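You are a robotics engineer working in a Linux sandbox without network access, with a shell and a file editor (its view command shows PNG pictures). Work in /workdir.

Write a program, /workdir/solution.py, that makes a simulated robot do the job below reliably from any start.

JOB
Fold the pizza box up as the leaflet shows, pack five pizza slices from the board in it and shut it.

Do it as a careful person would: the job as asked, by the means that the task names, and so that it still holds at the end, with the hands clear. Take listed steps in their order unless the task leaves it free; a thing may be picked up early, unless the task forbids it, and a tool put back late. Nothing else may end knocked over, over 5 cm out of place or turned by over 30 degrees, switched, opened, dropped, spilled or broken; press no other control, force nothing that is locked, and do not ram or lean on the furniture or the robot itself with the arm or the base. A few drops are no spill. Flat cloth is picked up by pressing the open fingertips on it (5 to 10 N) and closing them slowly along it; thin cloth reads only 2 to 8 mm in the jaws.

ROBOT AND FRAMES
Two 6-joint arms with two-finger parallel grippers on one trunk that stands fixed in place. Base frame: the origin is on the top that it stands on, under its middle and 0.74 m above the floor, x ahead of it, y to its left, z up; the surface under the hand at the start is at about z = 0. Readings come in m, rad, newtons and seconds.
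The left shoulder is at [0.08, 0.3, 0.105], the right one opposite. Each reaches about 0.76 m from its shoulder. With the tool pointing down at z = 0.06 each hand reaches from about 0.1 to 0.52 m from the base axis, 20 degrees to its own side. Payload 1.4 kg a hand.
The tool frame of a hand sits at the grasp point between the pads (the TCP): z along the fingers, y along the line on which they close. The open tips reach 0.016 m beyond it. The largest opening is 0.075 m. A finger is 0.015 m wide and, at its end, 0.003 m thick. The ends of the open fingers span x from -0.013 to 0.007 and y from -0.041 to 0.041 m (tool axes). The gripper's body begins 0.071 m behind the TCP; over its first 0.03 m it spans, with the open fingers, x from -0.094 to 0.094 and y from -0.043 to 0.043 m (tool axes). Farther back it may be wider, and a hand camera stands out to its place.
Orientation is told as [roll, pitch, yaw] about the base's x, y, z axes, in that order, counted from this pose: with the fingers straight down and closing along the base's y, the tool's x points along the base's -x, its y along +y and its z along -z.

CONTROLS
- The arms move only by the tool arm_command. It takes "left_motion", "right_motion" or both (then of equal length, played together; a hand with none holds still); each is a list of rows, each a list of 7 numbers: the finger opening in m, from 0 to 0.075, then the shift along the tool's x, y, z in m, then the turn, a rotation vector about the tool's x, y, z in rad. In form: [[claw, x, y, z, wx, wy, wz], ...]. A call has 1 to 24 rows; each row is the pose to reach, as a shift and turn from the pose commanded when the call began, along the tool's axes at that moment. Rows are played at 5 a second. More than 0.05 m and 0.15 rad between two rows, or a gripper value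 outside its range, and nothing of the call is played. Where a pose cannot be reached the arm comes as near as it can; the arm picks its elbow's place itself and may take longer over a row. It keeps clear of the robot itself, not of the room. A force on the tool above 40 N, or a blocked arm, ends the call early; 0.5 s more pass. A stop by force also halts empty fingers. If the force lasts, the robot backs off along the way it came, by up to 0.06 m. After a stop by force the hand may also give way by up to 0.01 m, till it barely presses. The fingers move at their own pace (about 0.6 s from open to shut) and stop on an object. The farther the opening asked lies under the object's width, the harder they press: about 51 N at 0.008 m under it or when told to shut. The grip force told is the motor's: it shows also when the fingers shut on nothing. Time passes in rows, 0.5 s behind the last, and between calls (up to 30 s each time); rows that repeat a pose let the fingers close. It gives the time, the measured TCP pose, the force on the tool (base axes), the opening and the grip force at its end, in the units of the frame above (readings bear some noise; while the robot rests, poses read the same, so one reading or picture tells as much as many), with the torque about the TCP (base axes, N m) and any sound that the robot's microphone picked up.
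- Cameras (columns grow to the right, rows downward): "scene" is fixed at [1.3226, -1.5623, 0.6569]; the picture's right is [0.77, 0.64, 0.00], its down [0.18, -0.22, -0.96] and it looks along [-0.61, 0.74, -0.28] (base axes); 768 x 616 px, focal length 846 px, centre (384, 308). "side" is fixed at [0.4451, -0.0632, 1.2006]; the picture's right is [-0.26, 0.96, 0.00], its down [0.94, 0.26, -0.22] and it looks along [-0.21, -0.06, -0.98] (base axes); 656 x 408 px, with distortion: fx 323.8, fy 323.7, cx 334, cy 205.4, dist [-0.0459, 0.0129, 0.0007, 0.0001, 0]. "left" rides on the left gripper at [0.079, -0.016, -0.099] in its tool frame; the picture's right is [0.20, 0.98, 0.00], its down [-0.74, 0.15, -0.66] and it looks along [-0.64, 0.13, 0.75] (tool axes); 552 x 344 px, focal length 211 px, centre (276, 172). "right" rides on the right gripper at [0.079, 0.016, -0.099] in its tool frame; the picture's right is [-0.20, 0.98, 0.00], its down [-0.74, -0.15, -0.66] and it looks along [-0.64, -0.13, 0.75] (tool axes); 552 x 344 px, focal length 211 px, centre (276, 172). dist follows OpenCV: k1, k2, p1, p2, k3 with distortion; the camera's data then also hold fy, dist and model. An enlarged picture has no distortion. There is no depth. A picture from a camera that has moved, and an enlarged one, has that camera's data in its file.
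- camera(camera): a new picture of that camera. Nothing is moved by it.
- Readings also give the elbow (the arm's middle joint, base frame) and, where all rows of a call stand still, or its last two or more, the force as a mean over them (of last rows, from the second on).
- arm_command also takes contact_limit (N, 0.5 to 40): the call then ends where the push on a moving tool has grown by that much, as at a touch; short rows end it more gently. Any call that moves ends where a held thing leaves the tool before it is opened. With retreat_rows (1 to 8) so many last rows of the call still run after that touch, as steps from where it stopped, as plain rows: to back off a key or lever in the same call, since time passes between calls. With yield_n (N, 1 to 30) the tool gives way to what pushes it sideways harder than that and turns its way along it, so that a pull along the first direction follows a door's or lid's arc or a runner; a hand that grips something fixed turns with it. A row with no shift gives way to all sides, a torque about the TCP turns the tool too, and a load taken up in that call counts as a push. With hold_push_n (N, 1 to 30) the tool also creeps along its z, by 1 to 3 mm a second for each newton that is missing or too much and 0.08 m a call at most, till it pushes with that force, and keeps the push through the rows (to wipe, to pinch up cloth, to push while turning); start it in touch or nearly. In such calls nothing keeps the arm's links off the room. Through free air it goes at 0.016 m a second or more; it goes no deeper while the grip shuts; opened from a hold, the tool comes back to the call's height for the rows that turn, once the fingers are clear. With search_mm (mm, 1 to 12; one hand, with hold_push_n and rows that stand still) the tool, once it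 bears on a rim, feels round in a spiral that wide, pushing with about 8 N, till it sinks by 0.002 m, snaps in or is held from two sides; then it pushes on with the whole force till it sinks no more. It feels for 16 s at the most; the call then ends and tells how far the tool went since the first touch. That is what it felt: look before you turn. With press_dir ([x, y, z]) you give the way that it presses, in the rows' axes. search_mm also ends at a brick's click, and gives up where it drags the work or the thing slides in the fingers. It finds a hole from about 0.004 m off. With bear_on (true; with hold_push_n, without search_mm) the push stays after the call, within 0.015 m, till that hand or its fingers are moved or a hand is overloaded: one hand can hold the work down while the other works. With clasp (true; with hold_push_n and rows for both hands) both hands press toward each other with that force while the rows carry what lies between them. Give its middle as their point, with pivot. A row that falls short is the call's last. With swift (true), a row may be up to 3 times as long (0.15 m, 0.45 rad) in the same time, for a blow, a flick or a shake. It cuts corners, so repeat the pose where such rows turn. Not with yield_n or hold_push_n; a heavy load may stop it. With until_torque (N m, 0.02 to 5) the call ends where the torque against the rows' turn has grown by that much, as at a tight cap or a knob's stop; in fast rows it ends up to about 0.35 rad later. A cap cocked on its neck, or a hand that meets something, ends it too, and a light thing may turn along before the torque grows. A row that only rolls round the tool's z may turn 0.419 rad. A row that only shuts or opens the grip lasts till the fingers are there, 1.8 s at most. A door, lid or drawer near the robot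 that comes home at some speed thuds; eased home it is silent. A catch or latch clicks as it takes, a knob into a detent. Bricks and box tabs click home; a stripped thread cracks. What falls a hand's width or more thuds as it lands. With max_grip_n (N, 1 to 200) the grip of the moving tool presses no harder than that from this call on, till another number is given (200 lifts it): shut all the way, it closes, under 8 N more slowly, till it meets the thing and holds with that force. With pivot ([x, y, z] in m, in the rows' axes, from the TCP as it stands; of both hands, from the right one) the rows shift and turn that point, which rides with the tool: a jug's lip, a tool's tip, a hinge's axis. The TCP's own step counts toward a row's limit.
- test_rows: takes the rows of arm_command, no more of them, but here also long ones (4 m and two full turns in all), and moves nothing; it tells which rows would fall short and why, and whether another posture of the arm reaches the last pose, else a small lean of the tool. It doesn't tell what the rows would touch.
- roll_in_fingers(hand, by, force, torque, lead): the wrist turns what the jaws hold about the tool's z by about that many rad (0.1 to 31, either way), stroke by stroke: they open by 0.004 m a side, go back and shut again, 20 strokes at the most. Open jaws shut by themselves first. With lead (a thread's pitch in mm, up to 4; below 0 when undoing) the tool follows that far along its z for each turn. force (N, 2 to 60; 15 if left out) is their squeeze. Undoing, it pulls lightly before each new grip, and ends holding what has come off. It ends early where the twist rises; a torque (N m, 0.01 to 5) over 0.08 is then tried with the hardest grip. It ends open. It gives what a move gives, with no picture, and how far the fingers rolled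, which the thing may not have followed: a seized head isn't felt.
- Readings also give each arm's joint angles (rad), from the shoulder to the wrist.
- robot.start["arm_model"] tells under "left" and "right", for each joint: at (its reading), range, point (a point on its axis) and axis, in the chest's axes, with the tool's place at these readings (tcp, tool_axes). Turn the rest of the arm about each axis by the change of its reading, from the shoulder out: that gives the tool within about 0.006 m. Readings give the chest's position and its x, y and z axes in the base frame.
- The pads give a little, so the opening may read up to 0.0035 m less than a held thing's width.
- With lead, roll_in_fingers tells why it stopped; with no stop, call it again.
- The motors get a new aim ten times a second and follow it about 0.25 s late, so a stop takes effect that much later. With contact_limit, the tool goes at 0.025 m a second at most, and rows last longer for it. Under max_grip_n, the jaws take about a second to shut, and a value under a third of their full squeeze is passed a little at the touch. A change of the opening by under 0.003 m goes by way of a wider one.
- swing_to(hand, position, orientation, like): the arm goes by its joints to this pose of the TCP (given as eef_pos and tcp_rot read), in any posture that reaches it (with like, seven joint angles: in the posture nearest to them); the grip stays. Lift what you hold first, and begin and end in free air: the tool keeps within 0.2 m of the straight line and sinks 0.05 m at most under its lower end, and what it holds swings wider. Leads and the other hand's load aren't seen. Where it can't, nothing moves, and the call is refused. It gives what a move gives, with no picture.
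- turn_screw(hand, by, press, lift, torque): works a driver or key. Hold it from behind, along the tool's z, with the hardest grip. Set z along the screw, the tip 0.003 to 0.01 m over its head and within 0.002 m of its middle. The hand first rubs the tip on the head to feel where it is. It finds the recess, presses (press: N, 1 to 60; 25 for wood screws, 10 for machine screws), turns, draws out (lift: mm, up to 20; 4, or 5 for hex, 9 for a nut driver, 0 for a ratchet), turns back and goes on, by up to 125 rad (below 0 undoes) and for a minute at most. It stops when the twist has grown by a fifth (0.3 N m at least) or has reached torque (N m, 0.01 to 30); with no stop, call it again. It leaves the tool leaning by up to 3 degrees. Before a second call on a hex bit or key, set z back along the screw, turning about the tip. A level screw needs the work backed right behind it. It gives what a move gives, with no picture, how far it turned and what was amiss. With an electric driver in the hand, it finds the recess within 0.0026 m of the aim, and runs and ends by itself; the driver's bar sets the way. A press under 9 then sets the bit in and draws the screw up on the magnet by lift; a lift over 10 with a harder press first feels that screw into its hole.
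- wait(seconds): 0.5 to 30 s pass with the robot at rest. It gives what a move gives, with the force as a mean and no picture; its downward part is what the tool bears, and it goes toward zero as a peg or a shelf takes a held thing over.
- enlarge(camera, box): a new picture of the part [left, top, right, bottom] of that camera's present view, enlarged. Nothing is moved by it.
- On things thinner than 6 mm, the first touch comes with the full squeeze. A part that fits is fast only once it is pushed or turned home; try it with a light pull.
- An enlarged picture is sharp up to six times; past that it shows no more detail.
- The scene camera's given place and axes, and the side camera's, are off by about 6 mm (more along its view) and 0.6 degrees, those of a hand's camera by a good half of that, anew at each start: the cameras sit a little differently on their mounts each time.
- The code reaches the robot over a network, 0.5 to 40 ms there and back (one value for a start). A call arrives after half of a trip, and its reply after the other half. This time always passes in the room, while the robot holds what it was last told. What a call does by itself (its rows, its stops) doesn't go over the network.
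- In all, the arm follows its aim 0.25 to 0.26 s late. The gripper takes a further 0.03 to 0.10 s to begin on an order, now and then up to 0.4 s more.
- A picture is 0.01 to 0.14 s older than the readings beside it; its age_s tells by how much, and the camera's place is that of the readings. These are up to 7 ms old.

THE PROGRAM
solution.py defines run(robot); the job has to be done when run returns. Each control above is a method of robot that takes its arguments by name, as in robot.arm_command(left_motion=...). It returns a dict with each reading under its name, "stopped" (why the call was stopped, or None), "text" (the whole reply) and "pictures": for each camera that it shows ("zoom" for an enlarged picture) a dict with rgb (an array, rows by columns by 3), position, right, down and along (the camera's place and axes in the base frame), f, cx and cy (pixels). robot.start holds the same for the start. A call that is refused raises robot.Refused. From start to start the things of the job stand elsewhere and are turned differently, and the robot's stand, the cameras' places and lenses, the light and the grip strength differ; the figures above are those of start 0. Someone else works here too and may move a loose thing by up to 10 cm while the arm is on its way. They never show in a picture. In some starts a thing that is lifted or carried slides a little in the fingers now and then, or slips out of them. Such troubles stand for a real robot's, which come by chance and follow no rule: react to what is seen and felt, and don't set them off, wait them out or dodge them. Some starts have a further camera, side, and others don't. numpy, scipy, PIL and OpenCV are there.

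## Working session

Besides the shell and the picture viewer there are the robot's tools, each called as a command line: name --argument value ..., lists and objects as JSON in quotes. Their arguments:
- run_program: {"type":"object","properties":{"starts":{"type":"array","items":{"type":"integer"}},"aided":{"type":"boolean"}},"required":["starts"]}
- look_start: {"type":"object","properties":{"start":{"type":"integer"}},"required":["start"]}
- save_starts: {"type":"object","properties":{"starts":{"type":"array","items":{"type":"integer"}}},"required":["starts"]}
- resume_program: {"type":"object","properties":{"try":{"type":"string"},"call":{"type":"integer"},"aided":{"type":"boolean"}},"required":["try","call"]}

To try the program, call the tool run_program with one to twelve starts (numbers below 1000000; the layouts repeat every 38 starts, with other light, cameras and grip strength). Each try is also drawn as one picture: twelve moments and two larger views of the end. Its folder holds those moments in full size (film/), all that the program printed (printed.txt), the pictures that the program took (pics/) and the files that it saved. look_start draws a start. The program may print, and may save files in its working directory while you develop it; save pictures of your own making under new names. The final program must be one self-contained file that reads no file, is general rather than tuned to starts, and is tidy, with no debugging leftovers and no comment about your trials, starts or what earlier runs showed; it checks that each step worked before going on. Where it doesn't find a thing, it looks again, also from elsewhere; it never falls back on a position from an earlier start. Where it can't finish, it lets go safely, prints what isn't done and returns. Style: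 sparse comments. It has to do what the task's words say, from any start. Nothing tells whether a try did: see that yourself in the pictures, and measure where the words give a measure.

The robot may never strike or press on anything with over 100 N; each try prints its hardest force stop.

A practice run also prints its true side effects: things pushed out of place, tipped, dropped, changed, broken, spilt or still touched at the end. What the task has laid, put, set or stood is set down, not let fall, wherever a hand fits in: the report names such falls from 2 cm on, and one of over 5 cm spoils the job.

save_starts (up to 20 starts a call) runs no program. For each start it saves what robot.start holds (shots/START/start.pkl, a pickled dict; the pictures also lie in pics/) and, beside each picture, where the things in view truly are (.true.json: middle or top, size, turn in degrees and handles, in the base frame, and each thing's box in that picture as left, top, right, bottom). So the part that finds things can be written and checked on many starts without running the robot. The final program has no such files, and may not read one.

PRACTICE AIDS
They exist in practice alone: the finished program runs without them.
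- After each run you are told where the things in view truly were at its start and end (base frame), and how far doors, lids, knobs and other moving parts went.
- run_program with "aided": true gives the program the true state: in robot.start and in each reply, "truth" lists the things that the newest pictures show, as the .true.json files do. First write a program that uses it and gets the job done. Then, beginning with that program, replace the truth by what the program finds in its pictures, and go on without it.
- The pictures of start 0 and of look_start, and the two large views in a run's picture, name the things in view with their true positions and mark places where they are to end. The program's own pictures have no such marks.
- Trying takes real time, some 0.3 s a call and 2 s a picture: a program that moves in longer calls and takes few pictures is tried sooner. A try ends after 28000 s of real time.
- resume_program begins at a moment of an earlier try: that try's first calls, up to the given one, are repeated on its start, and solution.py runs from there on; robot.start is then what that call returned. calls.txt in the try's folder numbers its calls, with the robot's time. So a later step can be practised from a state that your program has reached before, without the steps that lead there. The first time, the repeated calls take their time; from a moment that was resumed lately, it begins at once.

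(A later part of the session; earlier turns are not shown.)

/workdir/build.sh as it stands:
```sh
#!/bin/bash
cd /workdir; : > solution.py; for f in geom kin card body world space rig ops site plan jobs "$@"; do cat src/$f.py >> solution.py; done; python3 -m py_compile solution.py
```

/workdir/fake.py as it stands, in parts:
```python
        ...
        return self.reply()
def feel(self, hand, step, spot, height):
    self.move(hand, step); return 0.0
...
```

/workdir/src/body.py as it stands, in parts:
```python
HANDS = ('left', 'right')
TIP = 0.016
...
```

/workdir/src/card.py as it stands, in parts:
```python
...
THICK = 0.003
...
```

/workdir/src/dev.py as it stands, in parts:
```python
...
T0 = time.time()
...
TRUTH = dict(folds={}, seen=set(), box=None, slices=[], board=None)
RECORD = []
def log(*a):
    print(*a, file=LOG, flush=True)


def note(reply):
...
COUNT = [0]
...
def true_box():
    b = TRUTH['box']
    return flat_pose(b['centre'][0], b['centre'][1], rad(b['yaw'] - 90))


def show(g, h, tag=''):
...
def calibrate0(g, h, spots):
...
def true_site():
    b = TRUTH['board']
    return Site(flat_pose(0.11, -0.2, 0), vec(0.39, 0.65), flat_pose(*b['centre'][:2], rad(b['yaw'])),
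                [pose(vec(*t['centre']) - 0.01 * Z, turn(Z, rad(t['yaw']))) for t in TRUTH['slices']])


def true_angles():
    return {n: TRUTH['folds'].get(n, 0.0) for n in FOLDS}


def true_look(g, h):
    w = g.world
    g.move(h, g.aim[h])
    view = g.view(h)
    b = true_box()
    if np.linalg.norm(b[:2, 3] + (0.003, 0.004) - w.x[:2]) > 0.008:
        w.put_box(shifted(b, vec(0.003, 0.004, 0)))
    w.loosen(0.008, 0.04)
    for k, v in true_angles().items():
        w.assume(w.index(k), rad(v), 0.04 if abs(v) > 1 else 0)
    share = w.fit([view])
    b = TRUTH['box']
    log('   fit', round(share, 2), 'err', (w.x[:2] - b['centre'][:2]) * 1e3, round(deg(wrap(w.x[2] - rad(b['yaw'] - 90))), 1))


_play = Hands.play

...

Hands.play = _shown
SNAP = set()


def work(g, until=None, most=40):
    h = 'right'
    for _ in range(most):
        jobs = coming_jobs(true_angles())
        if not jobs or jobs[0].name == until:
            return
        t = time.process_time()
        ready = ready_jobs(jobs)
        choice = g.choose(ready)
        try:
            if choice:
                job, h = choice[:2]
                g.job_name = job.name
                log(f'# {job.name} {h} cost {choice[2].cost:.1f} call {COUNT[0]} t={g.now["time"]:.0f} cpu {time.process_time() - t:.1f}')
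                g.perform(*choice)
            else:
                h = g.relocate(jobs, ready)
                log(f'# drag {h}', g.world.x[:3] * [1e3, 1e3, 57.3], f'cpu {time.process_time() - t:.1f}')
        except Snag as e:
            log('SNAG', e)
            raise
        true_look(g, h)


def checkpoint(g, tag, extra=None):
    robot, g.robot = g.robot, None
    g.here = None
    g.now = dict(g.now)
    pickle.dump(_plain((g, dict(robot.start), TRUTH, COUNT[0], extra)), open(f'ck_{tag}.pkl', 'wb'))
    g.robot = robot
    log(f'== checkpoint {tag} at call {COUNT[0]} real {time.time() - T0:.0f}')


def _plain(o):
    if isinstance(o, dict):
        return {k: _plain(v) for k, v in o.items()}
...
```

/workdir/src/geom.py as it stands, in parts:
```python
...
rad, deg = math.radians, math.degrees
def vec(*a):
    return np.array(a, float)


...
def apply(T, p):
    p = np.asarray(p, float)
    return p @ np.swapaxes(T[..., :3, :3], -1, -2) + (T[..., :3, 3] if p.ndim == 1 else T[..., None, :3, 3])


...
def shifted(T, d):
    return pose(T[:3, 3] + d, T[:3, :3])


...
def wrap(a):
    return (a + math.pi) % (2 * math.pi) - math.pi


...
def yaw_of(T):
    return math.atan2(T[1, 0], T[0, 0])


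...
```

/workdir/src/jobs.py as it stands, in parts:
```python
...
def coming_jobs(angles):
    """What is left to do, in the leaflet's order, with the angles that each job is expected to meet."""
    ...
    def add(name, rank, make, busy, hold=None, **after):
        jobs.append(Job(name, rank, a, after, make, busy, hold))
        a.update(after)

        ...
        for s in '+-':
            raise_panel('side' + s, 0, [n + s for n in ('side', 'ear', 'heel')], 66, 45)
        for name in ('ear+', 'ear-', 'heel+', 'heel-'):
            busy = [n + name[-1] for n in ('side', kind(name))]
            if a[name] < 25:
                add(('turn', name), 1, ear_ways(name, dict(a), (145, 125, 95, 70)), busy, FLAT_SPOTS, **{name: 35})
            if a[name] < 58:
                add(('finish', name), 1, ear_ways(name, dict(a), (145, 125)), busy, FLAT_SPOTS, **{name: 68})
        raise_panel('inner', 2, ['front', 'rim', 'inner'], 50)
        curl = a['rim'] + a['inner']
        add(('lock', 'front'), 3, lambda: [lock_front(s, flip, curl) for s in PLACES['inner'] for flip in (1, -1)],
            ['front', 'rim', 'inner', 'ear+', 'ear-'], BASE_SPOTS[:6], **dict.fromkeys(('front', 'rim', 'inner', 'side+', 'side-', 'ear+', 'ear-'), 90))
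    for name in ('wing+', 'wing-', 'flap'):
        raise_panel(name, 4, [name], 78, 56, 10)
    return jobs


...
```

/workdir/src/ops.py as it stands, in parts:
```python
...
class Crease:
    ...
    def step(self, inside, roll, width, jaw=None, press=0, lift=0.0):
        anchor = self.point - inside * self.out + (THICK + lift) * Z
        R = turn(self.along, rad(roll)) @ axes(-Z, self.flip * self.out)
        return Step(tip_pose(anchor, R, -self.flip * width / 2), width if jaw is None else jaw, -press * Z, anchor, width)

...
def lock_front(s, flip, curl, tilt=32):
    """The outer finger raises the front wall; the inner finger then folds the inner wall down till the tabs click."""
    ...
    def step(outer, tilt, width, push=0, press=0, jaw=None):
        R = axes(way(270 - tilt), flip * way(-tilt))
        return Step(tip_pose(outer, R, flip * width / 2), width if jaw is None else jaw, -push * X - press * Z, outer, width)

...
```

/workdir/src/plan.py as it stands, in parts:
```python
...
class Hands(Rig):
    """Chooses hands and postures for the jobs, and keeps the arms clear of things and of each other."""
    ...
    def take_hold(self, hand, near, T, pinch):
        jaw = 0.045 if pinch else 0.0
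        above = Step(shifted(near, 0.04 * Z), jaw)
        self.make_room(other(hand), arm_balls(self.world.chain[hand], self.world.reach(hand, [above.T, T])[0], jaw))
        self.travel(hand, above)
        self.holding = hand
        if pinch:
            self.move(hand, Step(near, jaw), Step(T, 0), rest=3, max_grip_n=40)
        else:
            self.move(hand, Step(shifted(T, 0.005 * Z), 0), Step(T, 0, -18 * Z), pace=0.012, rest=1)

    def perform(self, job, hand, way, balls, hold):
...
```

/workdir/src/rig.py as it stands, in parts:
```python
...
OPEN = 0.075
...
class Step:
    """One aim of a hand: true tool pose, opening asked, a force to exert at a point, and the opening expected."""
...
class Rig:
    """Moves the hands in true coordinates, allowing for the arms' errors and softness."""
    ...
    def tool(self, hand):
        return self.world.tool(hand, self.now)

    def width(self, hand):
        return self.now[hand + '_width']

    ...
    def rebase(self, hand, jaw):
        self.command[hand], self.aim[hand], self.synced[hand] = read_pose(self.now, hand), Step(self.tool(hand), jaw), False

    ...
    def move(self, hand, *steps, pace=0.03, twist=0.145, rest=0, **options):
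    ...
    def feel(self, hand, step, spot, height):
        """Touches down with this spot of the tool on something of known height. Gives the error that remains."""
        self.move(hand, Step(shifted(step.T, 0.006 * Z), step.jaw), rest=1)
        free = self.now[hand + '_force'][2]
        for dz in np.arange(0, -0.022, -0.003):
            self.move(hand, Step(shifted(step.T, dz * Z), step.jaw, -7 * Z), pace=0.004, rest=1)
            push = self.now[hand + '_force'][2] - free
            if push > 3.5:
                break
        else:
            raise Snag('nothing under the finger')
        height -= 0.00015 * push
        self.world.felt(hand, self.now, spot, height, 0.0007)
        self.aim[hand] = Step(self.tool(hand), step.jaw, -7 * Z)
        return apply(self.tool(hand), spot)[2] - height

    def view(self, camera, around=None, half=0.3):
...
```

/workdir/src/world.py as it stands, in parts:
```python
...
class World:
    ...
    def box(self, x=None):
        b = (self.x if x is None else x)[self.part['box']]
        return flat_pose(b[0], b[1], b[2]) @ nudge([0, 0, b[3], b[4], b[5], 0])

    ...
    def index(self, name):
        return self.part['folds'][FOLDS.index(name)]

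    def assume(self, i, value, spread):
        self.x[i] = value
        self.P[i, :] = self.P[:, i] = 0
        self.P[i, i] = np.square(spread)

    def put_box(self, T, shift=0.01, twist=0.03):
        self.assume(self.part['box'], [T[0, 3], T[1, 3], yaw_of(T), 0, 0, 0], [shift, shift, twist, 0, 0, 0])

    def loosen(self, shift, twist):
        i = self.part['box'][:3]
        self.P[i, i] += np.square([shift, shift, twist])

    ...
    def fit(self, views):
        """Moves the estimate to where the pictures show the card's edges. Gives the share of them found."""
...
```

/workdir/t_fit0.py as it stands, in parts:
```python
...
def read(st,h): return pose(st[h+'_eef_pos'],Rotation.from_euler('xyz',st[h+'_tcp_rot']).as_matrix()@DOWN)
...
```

View /workdir/start0/pics/000_scene.png

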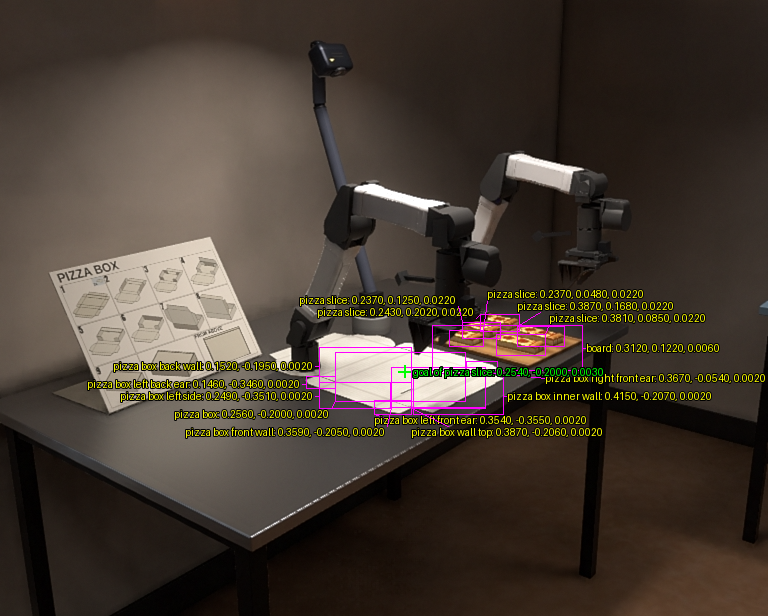

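```bash
cd /workdir; python3 - <<'E'
import re
p='src/plan.py'; s=open(p).read()
s=s.replace("""            self.move(hand, Step(shifted(T, 0.005 * Z), 0), Step(T, 0, -18 * Z), pace=0.012, rest=1)
""","""            self.feel(hand, Step(T, 0), (0, 0, TIP), THICK, 11)
""")
open(p,'w').write(s)
p='src/rig.py'; s=open(p).read()
s=s.replace("""    def feel(self, hand, step, spot, height):""","""    def feel(self, hand, step, spot, height, stay=0):""")
s=s.replace("""        self.aim[hand] = Step(self.tool(hand), step.jaw, -7 * Z)
        return apply(self.tool(hand), spot)[2] - height
""","""        here = self.tool(hand)
        self.aim[hand] = Step(here, step.jaw, -7 * Z)
        for force in (10, 14, 18, 22):
            if self.now[hand + '_force'][2] - free < stay:
                self.move(hand, Step(here, step.jaw, -force * Z), rest=1)
        return apply(here, spot)[2] - height
""")
open(p,'w').write(s)
p='src/jobs.py'; s=open(p).read()
s=s.replace("['front', 'rim', 'inner'], 50)","['front', 'rim', 'inner'], OPT.get('curl', 50))")
s=s.replace("lock_front(s, flip, curl)","lock_front(s, flip, curl, OPT.get('tilt', 32))")
s=s.replace("56, 10)","OPT.get('wtop', 56), OPT.get('wsec', 10))")
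s="\nOPT = {}\n"+s
open(p,'w').write(s)
p='src/dev.py'; s=open(p).read()
a=s.index('def true_look'); b=s.index('_play = Hands.play')
s=s[:a]+'''VIEWS = []
_view = Rig.view


def _kept(self, camera, around=None, half=0.3):
    v = _view(self, camera, around, half)
    VIEWS.append(dict(camera=camera, rgb=v.rgb, f=v.f, centre=v.centre, told=v.told, call=COUNT[0], job=getattr(self, 'job_name', None),
                      reply={k: a for k, a in self.now.items() if k not in ('pictures', 'text')}, x=self.world.x.copy(), P=self.world.P.copy(),
                      truth=pickle.loads(pickle.dumps(TRUTH))))
    return v


Rig.view = _kept


def dump(g):
    pickle.dump(_plain(dict(views=VIEWS, record=RECORD, start=dict(g.robot.start))), open('rec.pkl', 'wb'))
    log(f'real {time.time() - T0:.0f} sim {g.now["time"]:.0f} cpu {time.process_time():.0f}')


def variant(tag, options):
    import os
    for i in range(99):
        try:
            os.close(os.open(f'/tmp/variant_{tag}_{i}', os.O_CREAT | os.O_EXCL))
            break
        except FileExistsError:
            pass
    OPT.update(options[i % len(options)])
    log('variant', i, OPT, os.getcwd())


def true_look(g, h):
    w = g.world
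    g.move(h, g.aim[h])
    view = g.view(h)
    g.view('scene', w.box()[:3, 3] + 0.03 * Z, 0.3)
    b = true_box()
    if np.linalg.norm(b[:2, 3] + (0.003, 0.004) - w.x[:2]) > 0.012 or abs(wrap(yaw_of(b) - w.x[2])) > 0.07:
        w.put_box(shifted(b, vec(0.003, 0.004, 0)))
    w.loosen(0.008, 0.04)
    for k, v in true_angles().items():
        w.assume(w.index(k), rad(v), 0.04 if abs(v) > 1 else 0)
    share = w.fit([view])
    b = TRUTH['box']
    log('   fit', round(share, 2), 'err', (w.x[:2] - b['centre'][:2]) * 1e3, round(deg(wrap(w.x[2] - rad(b['yaw'] - 90))), 1))


'''+s[b:]
s=s.replace("""            log('SNAG', e)
            raise
""","""            log('SNAG', e)
            snags += 1
            if snags > 3:
                return
            g.view('scene', g.world.box()[:3, 3] + 0.03 * Z, 0.25)
            for k in HANDS:
                T = g.tool(k)
                if T[2, 3] < 0.09:
                    jaw = min(OPEN, g.width(k) + 0.02)
                    g.rebase(k, jaw)
                    try:
                        g.move(k, Step(T, jaw), Step(T, jaw), Step(shifted(T, -0.04 * T[:3, 2] + 0.03 * Z), jaw))
                    except Snag as e:
                        log('SNAG2', e)
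            g.holding = None
""")
s=s.replace("""    h = 'right'
    for _ in range(most):""","""    h, snags = 'right', 0
    for _ in range(most):""")
s=s.replace("""        jobs = coming_jobs(true_angles())
        if not jobs or jobs[0].name == until:
            return
""","""        jobs = [j for j in coming_jobs(true_angles()) if j.name not in SKIP]
        if not jobs or jobs[0].name == until:
            return
""").replace("SNAP = set()\n","SNAP = set()\nSKIP = set()\nTRIED = []\n")
s=s.replace("""                g.job_name = job.name
""","""                g.job_name = job.name
                TRIED.append(job.name)
                if TRIED.count(job.name) >= {'lock': 2, 'overfold': 2}.get(job.name[0], 4):
                    SKIP.add(job.name)
""")
s=s.replace("""Hands.play = _shown
""","""Hands.play = _shown
_take = Hands.take_hold


def _taken(self, hand, *a):
    _take(self, hand, *a)
    show(self, hand, '  hold')


Hands.take_hold = _taken
""")
open(p,'w').write(s)
E
cat > src/e18.py <<'E'


def run(robot):
    note(robot.start)
    variant('e18', [dict(tilt=32), dict(tilt=42, wtop=62, wsec=3), dict(tilt=32, curl=60, wtop=56, wsec=20), dict(tilt=22, wtop=50, wsec=6)])
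    g = Hands(robot)
    w = g.world
    g.site = true_site()
    w.put_box(true_box())
    try:
        calibrate0(g, 'right', [((0.05, -0.1, 0.09), 0, (10, 0)), ((0.08, 0.0, 0.08), 80, (10, 0)), ((0.0, -0.1, 0.08), -80, (0, 20)),
                                ((0.1, 0.1, 0.08), 0, (25, 0))])
        calibrate0(g, 'left', [((0.0, 0.1, 0.09), 0, (10, 0)), ((0.05, 0.08, 0.08), 80, (25, 0)), ((-0.05, 0.1, 0.08), -80, (10, 20)),
                               ((0.05, 0.0, 0.08), 0, (35, 0))])
        SNAP.add('lock')
        work(g, None, 40)
    finally:
        dump(g)
E
./build.sh dbg dev e18; sed -i 's/def feel(self, hand, step, spot, height):/def feel(self, hand, step, spot, height, stay=0):/' fake.py; time python3 fake.py 1 2>&1 | grep -v hold | tail -32
```

```text
('pry', 'side+') right cost 0.0 t=11 cpu 0.1
('lever', 'side+') right cost 0.0 t=19 cpu 0.1
('overfold', 'side+') right cost 0.0 t=30 cpu 0.1
('pry', 'side-') right cost 0.0 t=40 cpu 0.1
('lever', 'side-') right cost 0.0 t=49 cpu 0.1
('overfold', 'side-') right cost 0.0 t=59 cpu 0.1
('turn', 'heel+') left cost 0.2 t=79 cpu 2.3
('finish', 'heel+') left cost 0.2 t=91 cpu 1.1
('turn', 'ear-') right cost 0.8 t=107 cpu 1.2
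('finish', 'ear-') right cost 0.8 t=118 cpu 0.8
# drag right [ 258. -153.  101.] cpu 5.1
('turn', 'heel-') right cost 0.2 t=158 cpu 1.1
('finish', 'heel-') right cost 0.2 t=170 cpu 0.5
('turn', 'ear+') right cost 0.7 t=191 cpu 0.9
('finish', 'ear+') right cost 0.2 t=203 cpu 0.2
('pry', 'inner') right cost 0.0 t=215 cpu 0.1
('lever', 'inner') right cost 0.0 t=224 cpu 0.1
('lock', 'front') left cost 0.0 t=248 cpu 0.4
('pry', 'wing-') right cost 0.0 t=262 cpu 0.2
('lever', 'wing-') right cost 0.0 t=270 cpu 0.1
('overfold', 'wing-') right cost 0.0 t=290 cpu 0.2
('pry', 'flap') right cost 0.0 t=301 cpu 0.1
('lever', 'flap') right cost 0.0 t=310 cpu 0.1
('overfold', 'flap') right cost 0.0 t=335 cpu 0.2
# drag right [ 338. -333.  -79.] cpu 1.3
('pry', 'wing+') right cost 0.0 t=366 cpu 0.1
('lever', 'wing+') right cost 0.0 t=375 cpu 0.1
('overfold', 'wing+') right cost 0.0 t=395 cpu 0.1
real	0m18.586s
user	0m17.978s
sys	0m0.664s
```

run_program --starts '[1,39,77,115]' --aided true

```text
start 1: the program ran to its end; ended at 613 s after 360 calls; force stops 3, the hardest at 52 N; side effects: pizza box right dust is still touched; picture: runs/031_start1/film.png
truly, at the start (base frame, m): pizza box middle [0.298, -0.133, 0.002], turned 91.0 degrees; pizza slice middle [0.358, 0.288, 0.022], turned 102.0 degrees; pizza box inside top [0.297, -0.133, 0.003], turned 91.0 degrees; pizza slice middle [0.39, 0.138, 0.022], turned 103.0 degrees; pizza slice middle [0.227, 0.217, 0.022], turned 104.0 degrees; pizza slice middle [0.241, 0.136, 0.022], turned 97.0 degrees; pizza slice middle [0.377, 0.214, 0.022], turned 99.0 degrees; pizza box left front ear middle [0.405, -0.283, 0.002], turned to -0.0 degrees (shut 90.0, open 0.0); pizza box left side middle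 [0.3, -0.284, 0.002], turned to 0.0 degrees (shut 90.0, open 0.0); board middle [0.303, 0.199, 0.006], turned 101.0 degrees; pizza box front wall middle [0.402, -0.132, 0.002], turned to -0.0 degrees (shut 90.0, open 0.0); pizza box wall top middle [0.43, -0.132, 0.002], turned to -0.0 degrees (shut 90.0, open 0.0); pizza box inner wall middle [0.457, -0.132, 0.002], turned to -0.0 degrees (shut 90.0, open 0.0); pizza box left back ear middle [0.197, -0.285, 0.002], turned to 0.0 degrees (shut 90.0, open 0.0); pizza box back wall middle [0.195, -0.134, 0.002], turned to -0.0 degrees (shut 90.0, open 0.0); pizza box right front ear middle [0.402, 0.019, 0.002], turned to -0.0 degrees (shut 90.0, open 0.0)
truly, at the end (base frame, m): pizza box middle [0.315, -0.312, 0.002], turned 22.0 degrees; pizza slice middle [0.358, 0.288, 0.022], turned 102.0 degrees; pizza box inside top [0.314, -0.311, 0.003], turned 22.0 degrees; pizza slice middle [0.39, 0.138, 0.022], turned 103.0 degrees; pizza slice middle [0.227, 0.217, 0.022], turned 104.0 degrees; pizza slice middle [0.241, 0.136, 0.022], turned 97.0 degrees; pizza slice middle [0.377, 0.214, 0.022], turned 99.0 degrees; pizza box right lid wing middle [0.358, -0.072, 0.018], turned to 60.9 degrees (shut 90.0, open 0.0); pizza box right back ear middle [0.383, -0.195, 0.032], turned to 74.8 degrees (shut 90.0, open 0.0); pizza box lid middle [0.238, -0.125, 0.002], turned to 0.1 degrees (shut 90.0, open 0.0); pizza box lid flap middle [0.209, -0.056, 0.022], turned to 85.2 degrees (shut 90.0, open 0.0); pizza box back wall middle [0.275, -0.216, 0.002], turned to -0.1 degrees (shut 90.0, open 0.0); board middle [0.303, 0.199, 0.006], turned 101.0 degrees; pizza box right side middle [0.438, -0.261, 0.025], turned to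 74.2 degrees (shut 90.0, open 0.0); pizza box left lid wing middle [0.123, -0.17, 0.02], turned to 86.4 degrees (shut 90.0, open 0.0); pizza box left back ear middle [0.184, -0.276, 0.032], turned to 74.2 degrees (shut 90.0, open 0.0)
truly, parts that move: pizza box left front ear turns from 90 (shut) to 0 (open) degrees: -0 at the start, -0.4 to 124.6 on the way, 64.1 at the end; pizza box left side turns from 90 (shut) to 0 (open) degrees: 0 at the start, 0 to 133.7 on the way, 75.1 at the end; pizza box front wall turns from 90 (shut) to 0 (open) degrees: -0 at the start, -0.2 to 0.5 on the way, 0.3 at the end; pizza box wall top turns from 90 (shut) to 0 (open) degrees: -0 at the start, -0.3 to 149.1 on the way, 72.6 at the end; pizza box inner wall turns from 90 (shut) to 0 (open) degrees: -0 at the start, -0 to 12.2 on the way, 1.9 at the end; pizza box left back ear turns from 90 (shut) to 0 (open) degrees: 0 at the start, -0.1 to 141.9 on the way, 74.2 at the end; pizza box back wall turns from 90 (shut) to 0 (open) degrees: -0 at the start, -0.3 to 0.5 on the way, -0.1 at the end; pizza box right front ear turns from 90 (shut) to 0 (open) degrees: -0 at the start, -0.1 to 143.9 on the way, 74.9 at the end

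start 39: the program ran to its end; ended at 700 s after 424 calls; force stops 2, the hardest at 54 N; side effects: none; picture: runs/031_start39/film.png
truly, at the start (base frame, m): pizza box middle [0.298, -0.133, 0.002], turned 91.0 degrees; pizza slice middle [0.358, 0.288, 0.022], turned 102.0 degrees; pizza box inside top [0.297, -0.133, 0.003], turned 91.0 degrees; pizza slice middle [0.39, 0.138, 0.022], turned 103.0 degrees; pizza slice middle [0.227, 0.217, 0.022], turned 104.0 degrees; pizza slice middle [0.241, 0.136, 0.022], turned 97.0 degrees; pizza slice middle [0.377, 0.214, 0.022], turned 99.0 degrees; pizza box left front ear middle [0.405, -0.283, 0.002], turned to -0.0 degrees (shut 90.0, open 0.0); pizza box left side middle [0.3, -0.284, 0.002], turned to 0.0 degrees (shut 90.0, open 0.0); board middle [0.303, 0.199, 0.006], turned 101.0 degrees; pizza box front wall middle [0.402, -0.132, 0.002], turned to -0.0 degrees (shut 90.0, open 0.0); pizza box wall top middle [0.43, -0.132, 0.002], turned to -0.0 degrees (shut 90.0, open 0.0); pizza box inner wall middle [0.457, -0.132, 0.002], turned to -0.0 degrees (shut 90.0, open 0.0); pizza box left back ear middle [0.197, -0.285, 0.002], turned to 0.0 degrees (shut 90.0, open 0.0); pizza box back wall middle [0.195, -0.134, 0.002], turned to -0.0 degrees (shut 90.0, open 0.0); pizza box right front ear middle [0.402, 0.019, 0.002], turned to -0.0 degrees (shut 90.0, open 0.0)
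truly, at the end (base frame, m): pizza box middle [0.391, -0.413, 0.002], turned 33.0 degrees; pizza slice middle [0.358, 0.288, 0.022], turned 102.0 degrees; pizza box inside top [0.39, -0.411, 0.003], turned 33.0 degrees; pizza slice middle [0.39, 0.138, 0.022], turned 103.0 degrees; pizza slice middle [0.227, 0.217, 0.022], turned 104.0 degrees; pizza slice middle [0.241, 0.136, 0.022], turned 97.0 degrees; pizza slice middle [0.346, 0.215, 0.022], turned 99.0 degrees; pizza box right lid wing middle [0.381, -0.173, 0.02], turned to 86.2 degrees (shut 90.0, open 0.0); pizza box right back ear middle [0.438, -0.282, 0.034], turned to 75.1 degrees (shut 90.0, open 0.0); pizza box lid middle [0.28, -0.244, 0.002], turned to 0.0 degrees (shut 90.0, open 0.0); board middle [0.303, 0.199, 0.006], turned 101.0 degrees; pizza box lid flap middle [0.228, -0.165, 0.002], turned to 1.4 degrees (shut 90.0, open 0.0); pizza box back wall middle [0.334, -0.326, 0.002], turned to -0.0 degrees (shut 90.0, open 0.0); pizza box right side middle [0.505, -0.338, 0.024], turned to 67.3 degrees (shut 90.0, open 0.0); pizza box left lid wing middle [0.175, -0.309, 0.02], turned to 85.8 degrees (shut 90.0, open 0.0); pizza box left back ear middle [0.256, -0.403, 0.032], turned to 74.7 degrees (shut 90.0, open 0.0)
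truly, parts that move: pizza box left front ear turns from 90 (shut) to 0 (open) degrees: -0 at the start, -1.2 to 124.1 on the way, 64.2 at the end; pizza box left side turns from 90 (shut) to 0 (open) degrees: 0 at the start, 0 to 133.4 on the way, 75.1 at the end; pizza box front wall turns from 90 (shut) to 0 (open) degrees: -0 at the start, -0.7 to 5.7 on the way, 3.9 at the end; pizza box wall top turns from 90 (shut) to 0 (open) degrees: -0 at the start, -0.3 to 140.7 on the way, 70.9 at the end; pizza box inner wall turns from 90 (shut) to 0 (open) degrees: -0 at the start, -0.9 to 11.6 on the way, 0.9 at the end; pizza box left back ear turns from 90 (shut) to 0 (open) degrees: 0 at the start, -1.2 to 143 on the way, 74.7 at the end; pizza box back wall turns from 90 (shut) to 0 (open) degrees: -0 at the start, -0.5 to 0.2 on the way, -0 at the end; pizza box right front ear turns from 90 (shut) to 0 (open) degrees: -0 at the start, -3.4 to 144.4 on the way, 75.3 at the end

start 77: the program ran to its end; ended at 326 s after 192 calls; force stops 0; side effects: pizza box is still touched; picture: runs/031_start77/film.png
truly, at the start (base frame, m): pizza box middle [0.298, -0.133, 0.002], turned 91.0 degrees; pizza slice middle [0.358, 0.288, 0.022], turned 102.0 degrees; pizza box inside top [0.297, -0.133, 0.003], turned 91.0 degrees; pizza slice middle [0.39, 0.138, 0.022], turned 103.0 degrees; pizza slice middle [0.227, 0.217, 0.022], turned 104.0 degrees; pizza slice middle [0.241, 0.136, 0.022], turned 97.0 degrees; pizza slice middle [0.377, 0.214, 0.022], turned 99.0 degrees; pizza box left front ear middle [0.405, -0.283, 0.002], turned to -0.0 degrees (shut 90.0, open 0.0); pizza box left side middle [0.3, -0.284, 0.002], turned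 to 0.0 degrees (shut 90.0, open 0.0); board middle [0.303, 0.199, 0.006], turned 101.0 degrees; pizza box front wall middle [0.402, -0.132, 0.002], turned to -0.0 degrees (shut 90.0, open 0.0); pizza box wall top middle [0.43, -0.132, 0.002], turned to -0.0 degrees (shut 90.0, open 0.0); pizza box inner wall middle [0.457, -0.132, 0.002], turned to -0.0 degrees (shut 90.0, open 0.0); pizza box left back ear middle [0.197, -0.285, 0.002], turned to 0.0 degrees (shut 90.0, open 0.0); pizza box back wall middle [0.195, -0.134, 0.002], turned to -0.0 degrees (shut 90.0, open 0.0); pizza box right front ear middle [0.402, 0.019, 0.002], turned to -0.0 degrees (shut 90.0, open 0.0)
truly, at the end (base frame, m): pizza box middle [0.252, -0.157, 0.002], turned -174.0 degrees; pizza slice middle [0.358, 0.288, 0.022], turned 102.0 degrees; pizza box inside top [0.252, -0.158, 0.003], turned -174.0 degrees; pizza slice middle [0.39, 0.138, 0.022], turned 103.0 degrees; pizza slice middle [0.227, 0.217, 0.022], turned 104.0 degrees; pizza slice middle [0.241, 0.136, 0.022], turned 97.0 degrees; pizza slice middle [0.377, 0.214, 0.022], turned 99.0 degrees; pizza box back wall middle [0.262, -0.26, 0.002], turned to 0.1 degrees (shut 90.0, open 0.0); pizza box right back ear middle [0.153, -0.25, 0.032], turned to 75.5 degrees (shut 90.0, open 0.0); pizza box left back ear middle [0.366, -0.228, 0.032], turned to 75.3 degrees (shut 90.0, open 0.0); pizza box right side middle [0.119, -0.171, 0.025], turned to 74.4 degrees (shut 90.0, open 0.0); pizza box left side middle [0.383, -0.143, 0.025], turned to 75.5 degrees (shut 90.0, open 0.0); pizza box front wall middle [0.241, -0.054, 0.002], turned to 0.3 degrees (shut 90.0, open 0.0); pizza box lid middle [0.273, -0.358, 0.002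], turned to -0.1 degrees (shut 90.0, open 0.0); pizza box left front ear middle [0.349, -0.058, 0.032], turned to 64.6 degrees (shut 90.0, open 0.0); pizza box wall top middle [0.238, -0.026, 0.002], turned to -0.3 degrees (shut 90.0, open 0.0)
truly, parts that move: pizza box left front ear turns from 90 (shut) to 0 (open) degrees: -0 at the start, -0.8 to 124.4 on the way, 64.6 at the end; pizza box left side turns from 90 (shut) to 0 (open) degrees: 0 at the start, 0 to 134.8 on the way, 75.5 at the end; pizza box front wall turns from 90 (shut) to 0 (open) degrees: -0 at the start, -0.1 to 0.5 on the way, 0.3 at the end; pizza box wall top turns from 90 (shut) to 0 (open) degrees: -0 at the start, -0.4 to -0 on the way, -0.3 at the end; pizza box inner wall turns from 90 (shut) to 0 (open) degrees: -0 at the start, -0 to 0.4 on the way, 0.4 at the end; pizza box left back ear turns from 90 (shut) to 0 (open) degrees: 0 at the start, -0.8 to 142.8 on the way, 75.3 at the end; pizza box back wall turns from 90 (shut) to 0 (open) degrees: -0 at the start, -0.2 to 0.3 on the way, 0.1 at the end; pizza box right front ear turns from 90 (shut) to 0 (open) degrees: -0 at the start, -0.2 to -0 on the way, -0.2 at the end

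start 115: the program ran to its end; ended at 584 s after 369 calls; force stops 3, the hardest at 48 N; side effects: none; picture: runs/031_start115/film.png
truly, at the start (base frame, m): pizza box middle [0.298, -0.133, 0.002], turned 91.0 degrees; pizza slice middle [0.358, 0.288, 0.022], turned 102.0 degrees; pizza box inside top [0.297, -0.133, 0.003], turned 91.0 degrees; pizza slice middle [0.39, 0.138, 0.022], turned 103.0 degrees; pizza slice middle [0.227, 0.217, 0.022], turned 104.0 degrees; pizza slice middle [0.241, 0.136, 0.022], turned 97.0 degrees; pizza slice middle [0.377, 0.214, 0.022], turned 99.0 degrees; pizza box left front ear middle [0.405, -0.283, 0.002], turned to -0.0 degrees (shut 90.0, open 0.0); pizza box left side middle [0.3, -0.284, 0.002], turned to 0.0 degrees (shut 90.0, open 0.0); board middle [0.303, 0.199, 0.006], turned 101.0 degrees; pizza box front wall middle [0.402, -0.132, 0.002], turned to -0.0 degrees (shut 90.0, open 0.0); pizza box wall top middle [0.43, -0.132, 0.002], turned to -0.0 degrees (shut 90.0, open 0.0); pizza box inner wall middle [0.457, -0.132, 0.002], turned to -0.0 degrees (shut 90.0, open 0.0); pizza box left back ear middle [0.197, -0.285, 0.002], turned to 0.0 degrees (shut 90.0, open 0.0); pizza box back wall middle [0.195, -0.134, 0.002], turned to -0.0 degrees (shut 90.0, open 0.0); pizza box right front ear middle [0.402, 0.019, 0.002], turned to -0.0 degrees (shut 90.0, open 0.0)
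truly, at the end (base frame, m): pizza box middle [0.358, -0.279, 0.002], turned 19.0 degrees; pizza slice middle [0.358, 0.288, 0.022], turned 102.0 degrees; pizza box inside top [0.358, -0.278, 0.003], turned 19.0 degrees; pizza slice middle [0.39, 0.138, 0.022], turned 103.0 degrees; pizza slice middle [0.227, 0.217, 0.022], turned 104.0 degrees; pizza slice middle [0.241, 0.136, 0.022], turned 97.0 degrees; pizza slice middle [0.377, 0.214, 0.022], turned 99.0 degrees; pizza box right lid wing middle [0.407, -0.045, 0.02], turned to 84.5 degrees (shut 90.0, open 0.0); pizza box right back ear middle [0.436, -0.165, 0.034], turned to 75.0 degrees (shut 90.0, open 0.0); pizza box lid middle [0.292, -0.088, 0.002], turned to 0.0 degrees (shut 90.0, open 0.0); pizza box lid flap middle [0.267, -0.016, 0.022], turned to 83.8 degrees (shut 90.0, open 0.0); pizza box back wall middle [0.324, -0.181, 0.002], turned to 0.0 degrees (shut 90.0, open 0.0); board middle [0.303, 0.199, 0.006], turned 101.0 degrees; pizza box right side middle [0.486, -0.235, 0.024], turned to 67.9 degrees (shut 90.0, open 0.0); pizza box left lid wing middle [0.174, -0.126, 0.02], turned to 84.2 degrees (shut 90.0, open 0.0); pizza box left back ear middle [0.229, -0.236, 0.032], turned to 74.7 degrees (shut 90.0, open 0.0)
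truly, parts that move: pizza box left front ear turns from 90 (shut) to 0 (open) degrees: -0 at the start, -0.1 to 124.3 on the way, 64.2 at the end; pizza box left side turns from 90 (shut) to 0 (open) degrees: 0 at the start, 0 to 133.7 on the way, 75 at the end; pizza box front wall turns from 90 (shut) to 0 (open) degrees: -0 at the start, -0.8 to 0.5 on the way, 0.1 at the end; pizza box wall top turns from 90 (shut) to 0 (open) degrees: -0 at the start, -0.3 to 143.1 on the way, 71.2 at the end; pizza box inner wall turns from 90 (shut) to 0 (open) degrees: -0 at the start, -0 to 12.8 on the way, 2.2 at the end; pizza box left back ear turns from 90 (shut) to 0 (open) degrees: 0 at the start, -0.1 to 144.1 on the way, 74.7 at the end; pizza box back wall turns from 90 (shut) to 0 (open) degrees: -0 at the start, -0.2 to 0.2 on the way, 0 at the end; pizza box right front ear turns from 90 (shut) to 0 (open) degrees: -0 at the start, -6.1 to 144.3 on the way, 75.3 at the end
```

```bash
cd /workdir; for s in 1 39 77 115; do echo "=== $s"; head -1 runs/031_start$s/log.txt; grep -v TEXT runs/031_start$s/log.txt | grep -E "^#|SNAG|stopped|real" | cut -c1-130 | sed -n '9,60p'; done; sed -n "/'turn', 'ear+'/,/'pry', 'wing/p" runs/031_start1/log.txt | grep -v TEXT | cut -c1-150
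```

```text
=== 1
variant 2 {'tilt': 32, 'curl': 60, 'wtop': 56, 'wsec': 20} /workdir/runs/031_start1
# ('turn', 'heel+') left cost 0.2 call 102 t=156 cpu 2.2
# ('turn', 'ear-') right cost 0.8 call 115 t=182 cpu 1.0
# drag right [ 271.2 -156.8  100.4] cpu 6.6
# ('turn', 'heel-') right cost 0.2 call 136 t=228 cpu 2.4
# ('turn', 'ear+') right cost 0.2 call 149 t=259 cpu 2.3
# ('pry', 'inner') right cost 0.0 call 161 t=287 cpu 0.0
# ('lever', 'inner') right cost 0.0 call 172 t=303 cpu 0.1
# ('lever', 'inner') right cost 0.0 call 181 t=314 cpu 0.0
# ('lever', 'inner') right cost 0.0 call 191 t=327 cpu 0.0
# ('lock', 'front') left cost 0.0 call 200 t=340 cpu 0.7
# ('lock', 'front') left cost 0.0 call 223 t=371 cpu 0.5
SNAG no free path
# ('pry', 'flap') right cost 0.0 call 230 t=384 cpu 0.1
# ('pry', 'flap') right cost 0.0 call 240 t=398 cpu 0.3
# ('lever', 'flap') right cost 0.0 call 249 t=410 cpu 0.2
# ('overfold', 'flap') right cost 0.0 call 261 t=429 cpu 0.1
# ('pry', 'wing-') right cost 0.0 call 273 t=463 cpu 0.1
# ('lever', 'wing-') right cost 0.0 call 282 t=478 cpu 0.1
   stopped: stopped in row 10 (right hand): the force on the tool passed its limit at 49 N (the readings are from after th
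SNAG stopped in row 10 (right hand): the force on the tool passed its limit at 49 N (the readings are from after the stop); the co
# ('lever', 'wing-') right cost 0.0 call 292 t=489 cpu 0.1
# ('lever', 'wing-') right cost 0.0 call 302 t=503 cpu 0.1
   stopped: stopped in row 10 (right hand): the force on the tool passed its limit at 48 N (the readings are from after th
SNAG stopped in row 10 (right hand): the force on the tool passed its limit at 48 N (the readings are from after the stop); the co
# ('overfold', 'wing-') right cost 0.0 call 312 t=514 cpu 0.1
# drag right [ 335.6 -284.1  -68.7] cpu 2.4
# ('pry', 'wing+') right cost 0.0 call 336 t=576 cpu 0.1
# ('pry', 'wing+') right cost 0.0 call 346 t=593 cpu 0.1
# ('lever', 'wing+') right cost 0.0 call 355 t=605 cpu 0.1
   stopped: stopped in row 10 (right hand): the force on the tool passed its limit at 52 N (the readings are from after th
SNAG stopped in row 10 (right hand): the force on the tool passed its limit at 52 N (the readings are from after the stop); the co
real 1147 sim 613 cpu 48
=== 39
variant 0 {'tilt': 32} /workdir/runs/031_start39
# ('turn', 'heel+') left cost 0.2 call 101 t=149 cpu 2.1
# ('turn', 'ear-') right cost 0.8 call 114 t=176 cpu 1.1
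# drag right [ 263.5 -146.1   99.7] cpu 5.3
# ('turn', 'heel-') right cost 0.2 call 136 t=222 cpu 1.4
# ('turn', 'ear+') right cost 0.7 call 149 t=249 cpu 1.8
# ('pry', 'inner') right cost 0.0 call 161 t=276 cpu 0.0
# ('lever', 'inner') right cost 0.0 call 172 t=291 cpu 0.1
# ('lever', 'inner') right cost 0.0 call 181 t=302 cpu 0.1
# ('lever', 'inner') right cost 0.0 call 190 t=313 cpu 0.1
# ('lock', 'front') left cost 0.0 call 199 t=324 cpu 0.5
# ('lock', 'front') left cost 0.0 call 222 t=356 cpu 0.8
SNAG no free path
# ('pry', 'flap') right cost 0.0 call 229 t=372 cpu 0.2
# ('pry', 'flap') right cost 0.0 call 239 t=385 cpu 0.2
# ('pry', 'flap') right cost 0.0 call 248 t=398 cpu 0.2
# ('pry', 'flap') right cost 0.0 call 257 t=409 cpu 0.2
# ('lever', 'flap') right cost 0.0 call 266 t=420 cpu 0.1
# ('lever', 'flap') right cost 0.0 call 278 t=441 cpu 0.3
# ('lever', 'flap') right cost 0.0 call 287 t=452 cpu 0.2
# ('lever', 'flap') right cost 0.0 call 296 t=464 cpu 0.2
   stopped: stopped in row 10 (right hand): the force on the tool passed its limit at 40 N (the readings are from after th
SNAG stopped in row 10 (right hand): the force on the tool passed its limit at 40 N (the readings are from after the stop); the co
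# ('overfold', 'flap') right cost 0.0 call 306 t=476 cpu 0.2
# ('overfold', 'flap') right cost 0.0 call 317 t=500 cpu 0.2
# ('pry', 'wing-') right cost 0.0 call 327 t=523 cpu 0.1
# ('lever', 'wing-') right cost 0.0 call 336 t=539 cpu 0.2
# ('lever', 'wing-') right cost 0.0 call 345 t=551 cpu 0.1
# ('lever', 'wing-') right cost 0.0 call 354 t=562 cpu 0.2
   stopped: stopped in row 10 (right hand): the force on the tool passed its limit at 54 N (the readings are from after th
SNAG stopped in row 10 (right hand): the force on the tool passed its limit at 54 N (the readings are from after the stop); the co
# ('overfold', 'wing-') right cost 0.0 call 364 t=572 cpu 0.2
# drag right [ 383.  -409.9  -60.3] cpu 4.2
# ('pry', 'wing+') right cost 0.0 call 386 t=631 cpu 0.1
# ('pry', 'wing+') right cost 0.0 call 396 t=649 cpu 0.1
# ('lever', 'wing+') right cost 0.0 call 405 t=661 cpu 0.1
# ('overfold', 'wing+') right cost 0.0 call 414 t=676 cpu 0.1
real 1231 sim 700 cpu 57
=== 77
variant 3 {'tilt': 22, 'wtop': 50, 'wsec': 6} /workdir/runs/031_start77
# ('overfold', 'side-') right cost 0.0 call 101 t=150 cpu 0.0
# ('turn', 'heel+') left cost 0.2 call 109 t=164 cpu 2.2
# ('turn', 'ear-') right cost 0.8 call 122 t=190 cpu 1.0
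# drag right [ 253.3 -147.2   99.3] cpu 5.6
# ('turn', 'heel-') right cost 0.2 call 144 t=235 cpu 2.2
# ('turn', 'ear+') left cost 1.8 call 156 t=264 cpu 2.0
SNAG no free path
# ('turn', 'ear+') left cost 1.8 call 167 t=285 cpu 1.4
SNAG no free path
# ('turn', 'ear+') left cost 1.8 call 177 t=302 cpu 1.7
SNAG no free path
# ('turn', 'ear+') left cost 1.8 call 187 t=319 cpu 1.7
SNAG no free path
real 641 sim 326 cpu 64
=== 115
variant 1 {'tilt': 42, 'wtop': 62, 'wsec': 3} /workdir/runs/031_start115
# ('turn', 'ear-') right cost 0.8 call 105 t=164 cpu 1.1
# drag right [ 263.3 -140.9   99.8] cpu 5.0
# ('turn', 'heel-') right cost 0.2 call 126 t=204 cpu 1.4
# ('turn', 'ear+') right cost 0.2 call 139 t=233 cpu 1.5
# ('pry', 'inner') right cost 0.0 call 151 t=260 cpu 0.0
# ('lever', 'inner') right cost 0.0 call 162 t=276 cpu 0.0
# ('lever', 'inner') right cost 0.0 call 171 t=287 cpu 0.1
# ('lever', 'inner') right cost 0.0 call 180 t=298 cpu 0.1
# ('lock', 'front') left cost 0.0 call 189 t=309 cpu 0.6
   stopped: stopped in row 6 (left hand): the force on the tool passed its limit at 42 N (the readings are from after the 
SNAG stopped in row 6 (left hand): the force on the tool passed its limit at 42 N (the readings are from after the stop); the comm
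# ('lock', 'front') left cost 0.0 call 204 t=330 cpu 0.4
   stopped: stopped in row 6 (left hand): the force on the tool passed its limit at 45 N (the readings are from after the 
SNAG stopped in row 6 (left hand): the force on the tool passed its limit at 45 N (the readings are from after the stop); the comm
# ('pry', 'flap') right cost 0.0 call 221 t=346 cpu 0.2
# ('pry', 'flap') right cost 0.0 call 231 t=360 cpu 0.3
# ('lever', 'flap') right cost 0.0 call 240 t=371 cpu 0.1
# ('lever', 'flap') right cost 0.0 call 249 t=382 cpu 0.1
# ('pry', 'wing-') right cost 0.0 call 258 t=392 cpu 0.2
# ('pry', 'wing-') right cost 0.0 call 267 t=407 cpu 0.3
# ('lever', 'wing-') right cost 0.0 call 276 t=419 cpu 0.2
# ('lever', 'wing-') right cost 0.0 call 285 t=431 cpu 0.1
# ('lever', 'wing-') right cost 0.0 call 294 t=442 cpu 0.2
# ('lever', 'wing-') right cost 0.0 call 303 t=454 cpu 0.2
   stopped: stopped in row 10 (right hand): the force on the tool passed its limit at 48 N (the readings are from after th
SNAG stopped in row 10 (right hand): the force on the tool passed its limit at 48 N (the readings are from after the stop); the co
# ('overfold', 'flap') right cost 0.3 call 313 t=469 cpu 0.2
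# ('overfold', 'wing-') right cost 0.9 call 322 t=489 cpu 0.1
# drag right [ 342.4 -280.9  -68.2] cpu 2.4
# ('pry', 'wing+') right cost 0.0 call 342 t=540 cpu 0.0
# ('lever', 'wing+') right cost 0.0 call 352 t=557 cpu 0.1
# ('overfold', 'wing+') right cost 0.7 call 361 t=568 cpu 0.1
real 1088 sim 584 cpu 42
# ('turn', 'ear+') right cost 0.2 call 149 t=259 cpu 2.3
  hold l tip=159,-56,0 w=0 e=0,0,0 F=-2,6,21 g=40 
  r tip=110,134,30 w=45 e=-0,-0,0 F=-1,0,1 g=0 
  r tip=110,130,30 w=10 e=-0,-0,-0 F=-1,-3,0 g=0 ear+=4
  r tip=47,107,31 w=2 e=0,0,1 F=1,1,0 g=34 box=270,-158,2 -262 t0 ear+=144 side+=85
  r tip=82,92,67 w=40 e=1,-1,-0 F=-0,1,-1 g=0 ear+=76 side+=75
   fit 0.59 err [2.2 4. ] 0.7
# ('pry', 'inner') right cost 0.0 call 161 t=287 cpu 0.0
  r tip=152,33,0 w=75 e=0,0,0 F=1,-1,10 g=0 box=270,-159,2 -262 t0 
  r tip=153,33,-1 w=61 e=1,0,-0 F=-0,-1,18 g=17 box=270,-158,2 -262 t0 
  r tip=134,32,18 w=50 e=-1,-0,-1 F=-2,8,19 g=4 box=271,-168,2 -263 t0 inner=12 rim=39
  r tip=166,30,63 w=75 e=3,-0,1 F=-2,-2,0 g=0 box=272,-169,2 -263 t0 inner=0 rim=16
   fit 0.6 err [1.7 4.5] 1.1
# ('lever', 'inner') right cost 0.0 call 172 t=303 cpu 0.1
  r tip=150,35,1 w=75 e=0,0,0 F=2,2,10 g=0 
  r tip=147,35,1 w=67 e=0,0,-0 F=1,2,19 g=9 box=272,-168,2 -263 t0 
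  r tip=132,35,18 w=52 e=-1,0,-1 F=-3,8,14 g=6 box=272,-172,2 -263 t0 inner=12 rim=62
  r tip=166,30,63 w=75 e=3,-0,1 F=-1,-2,0 g=0 box=273,-174,2 -263 t0 inner=1 rim=29
   fit 0.67 err [2.1 3.7] 0.9
# ('lever', 'inner') right cost 0.0 call 181 t=314 cpu 0.0
  r tip=146,34,1 w=74 e=0,0,0 F=-0,2,12 g=0 
  r tip=143,35,1 w=66 e=-0,-0,-0 F=-0,0,17 g=7 box=273,-173,2 -263 t0 
  r tip=116,34,7 w=19 e=-3,-1,-1 F=2,0,17 g=0 ear-=74 inner=12 rim=116
  r tip=167,31,62 w=75 e=3,-0,1 F=-2,-2,-0 g=0 ear-=65 inner=2 rim=56
   fit 0.67 err [2.2 3.8] 1.0
# ('lever', 'inner') right cost 0.0 call 191 t=327 cpu 0.0
  r tip=139,35,1 w=75 e=0,0,0 F=-2,-1,6 g=0 
  r tip=122,37,0 w=32 e=-2,-0,0 F=2,1,18 g=2 box=273,-171,2 -263 t0 inner=6 rim=76
  r tip=106,35,4 w=10 e=-2,0,-1 F=-1,1,22 g=15 ear+=90 ear-=90 rim=149
  r tip=166,30,61 w=74 e=3,-0,1 F=-0,-2,-1 g=0 box=273,-172,2 -263 t0 ear+=76 ear-=65 inner=2 rim=74
   fit 0.56 err [2.6 4.2] 1.2
# ('lock', 'front') left cost 0.0 call 200 t=340 cpu 0.7
  hold r tip=-44,-65,2 w=0 e=0,0,0 F=1,0,18 g=43 
  l tip=120,38,16 w=74 e=0,0,0 F=-4,5,16 g=0 
  l tip=10,39,98 w=74 e=-10,-3,-3 F=-1,3,-1 g=0 box=273,-187,2 -258 t0 
  l tip=28,38,83 w=51 e=-8,-2,-3 F=1,-4,1 g=0 
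  l tip=53,40,14 w=14 e=-5,1,-1 F=-1,3,0 g=0 
  l tip=75,36,16 w=0 e=-1,0,-0 F=-1,5,-0 g=39 
  l tip=67,36,63 w=30 e=-1,0,-0 F=0,-0,-1 g=0 
   fit 0.72 err [0.9 5.9] 1.0
# ('lock', 'front') left cost 0.0 call 223 t=371 cpu 0.5
SNAG no free path
   fit 0.8 err [2.1 5. ] 1.0
# ('pry', 'flap') right cost 0.0 call 230 t=384 cpu 0.1
  r tip=-297,-1,-0 w=75 e=0,0,0 F=1,0,12 g=0 box=272,-186,2 -258 t0 
  r tip=-291,-2,-1 w=56 e=-1,-1,0 F=-2,-1,18 g=11 box=273,-188,2 -258 t0 
  r tip=-263,-3,2 w=1 e=6,-0,1 F=-0,-1,12 g=0 box=274,-189,2 -258 t0 flap=4
  r tip=-313,-6,62 w=75 e=-3,-2,-1 F=-2,1,-0 g=0 
   fit 0.56 err [3.1 4.6] 1.4
# ('pry', 'flap') right cost 0.0 call 240 t=398 cpu 0.3
  r tip=-297,-3,-0 w=74 e=0,0,0 F=2,1,11 g=0 
  r tip=-291,-4,-1 w=54 e=-1,-1,0 F=1,0,20 g=12 box=274,-191,2 -258 t0 
  r tip=-275,-6,15 w=37 e=1,-1,1 F=0,-8,17 g=15 box=271,-177,2 -257 t0 flap=54
  r tip=-314,-5,63 w=75 e=-3,-2,-1 F=-3,-0,0 g=0 box=270,-176,2 -257 t0 flap=31
   fit 0.72 err [3.1 3.9] 0.6
# ('lever', 'flap') right cost 0.0 call 249 t=410 cpu 0.2
  r tip=-286,-1,2 w=75 e=0,0,0 F=1,-1,7 g=0 
  r tip=-281,-1,1 w=61 e=0,-0,0 F=-1,-2,20 g=11 box=271,-177,2 -257 t0 
  r tip=-257,-1,9 w=22 e=0,0,1 F=0,1,23 g=0 box=271,-178,2 -257 t0 flap=130
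  r tip=-313,-7,61 w=75 e=-3,-2,-1 F=-1,1,1 g=0 box=271,-177,2 -257 t0 flap=63
   fit 0.68 err [2.2 4.1] 0.8
# ('overfold', 'flap') right cost 0.0 call 261 t=429 cpu 0.1
  r tip=-288,1,11 w=37 e=-0,0,0 F=-0,0,1 g=0 
  r tip=-278,-1,16 w=3 e=0,-0,1 F=3,-3,-0 g=28 box=269,-180,2 -256 t0 flap=88
  r tip=-261,1,8 w=3 e=1,1,0 F=-0,1,0 g=28 box=262,-170,2 -255 t0 flap=143
  r tip=-287,-2,51 w=31 e=-1,-1,-0 F=0,-0,-1 g=0 box=281,-186,2 -258 t0 flap=86
   fit 0.63 err [2.2 4.2] 0.8
# ('pry', 'wing-') right cost 0.0 call 273 t=463 cpu 0.1
```

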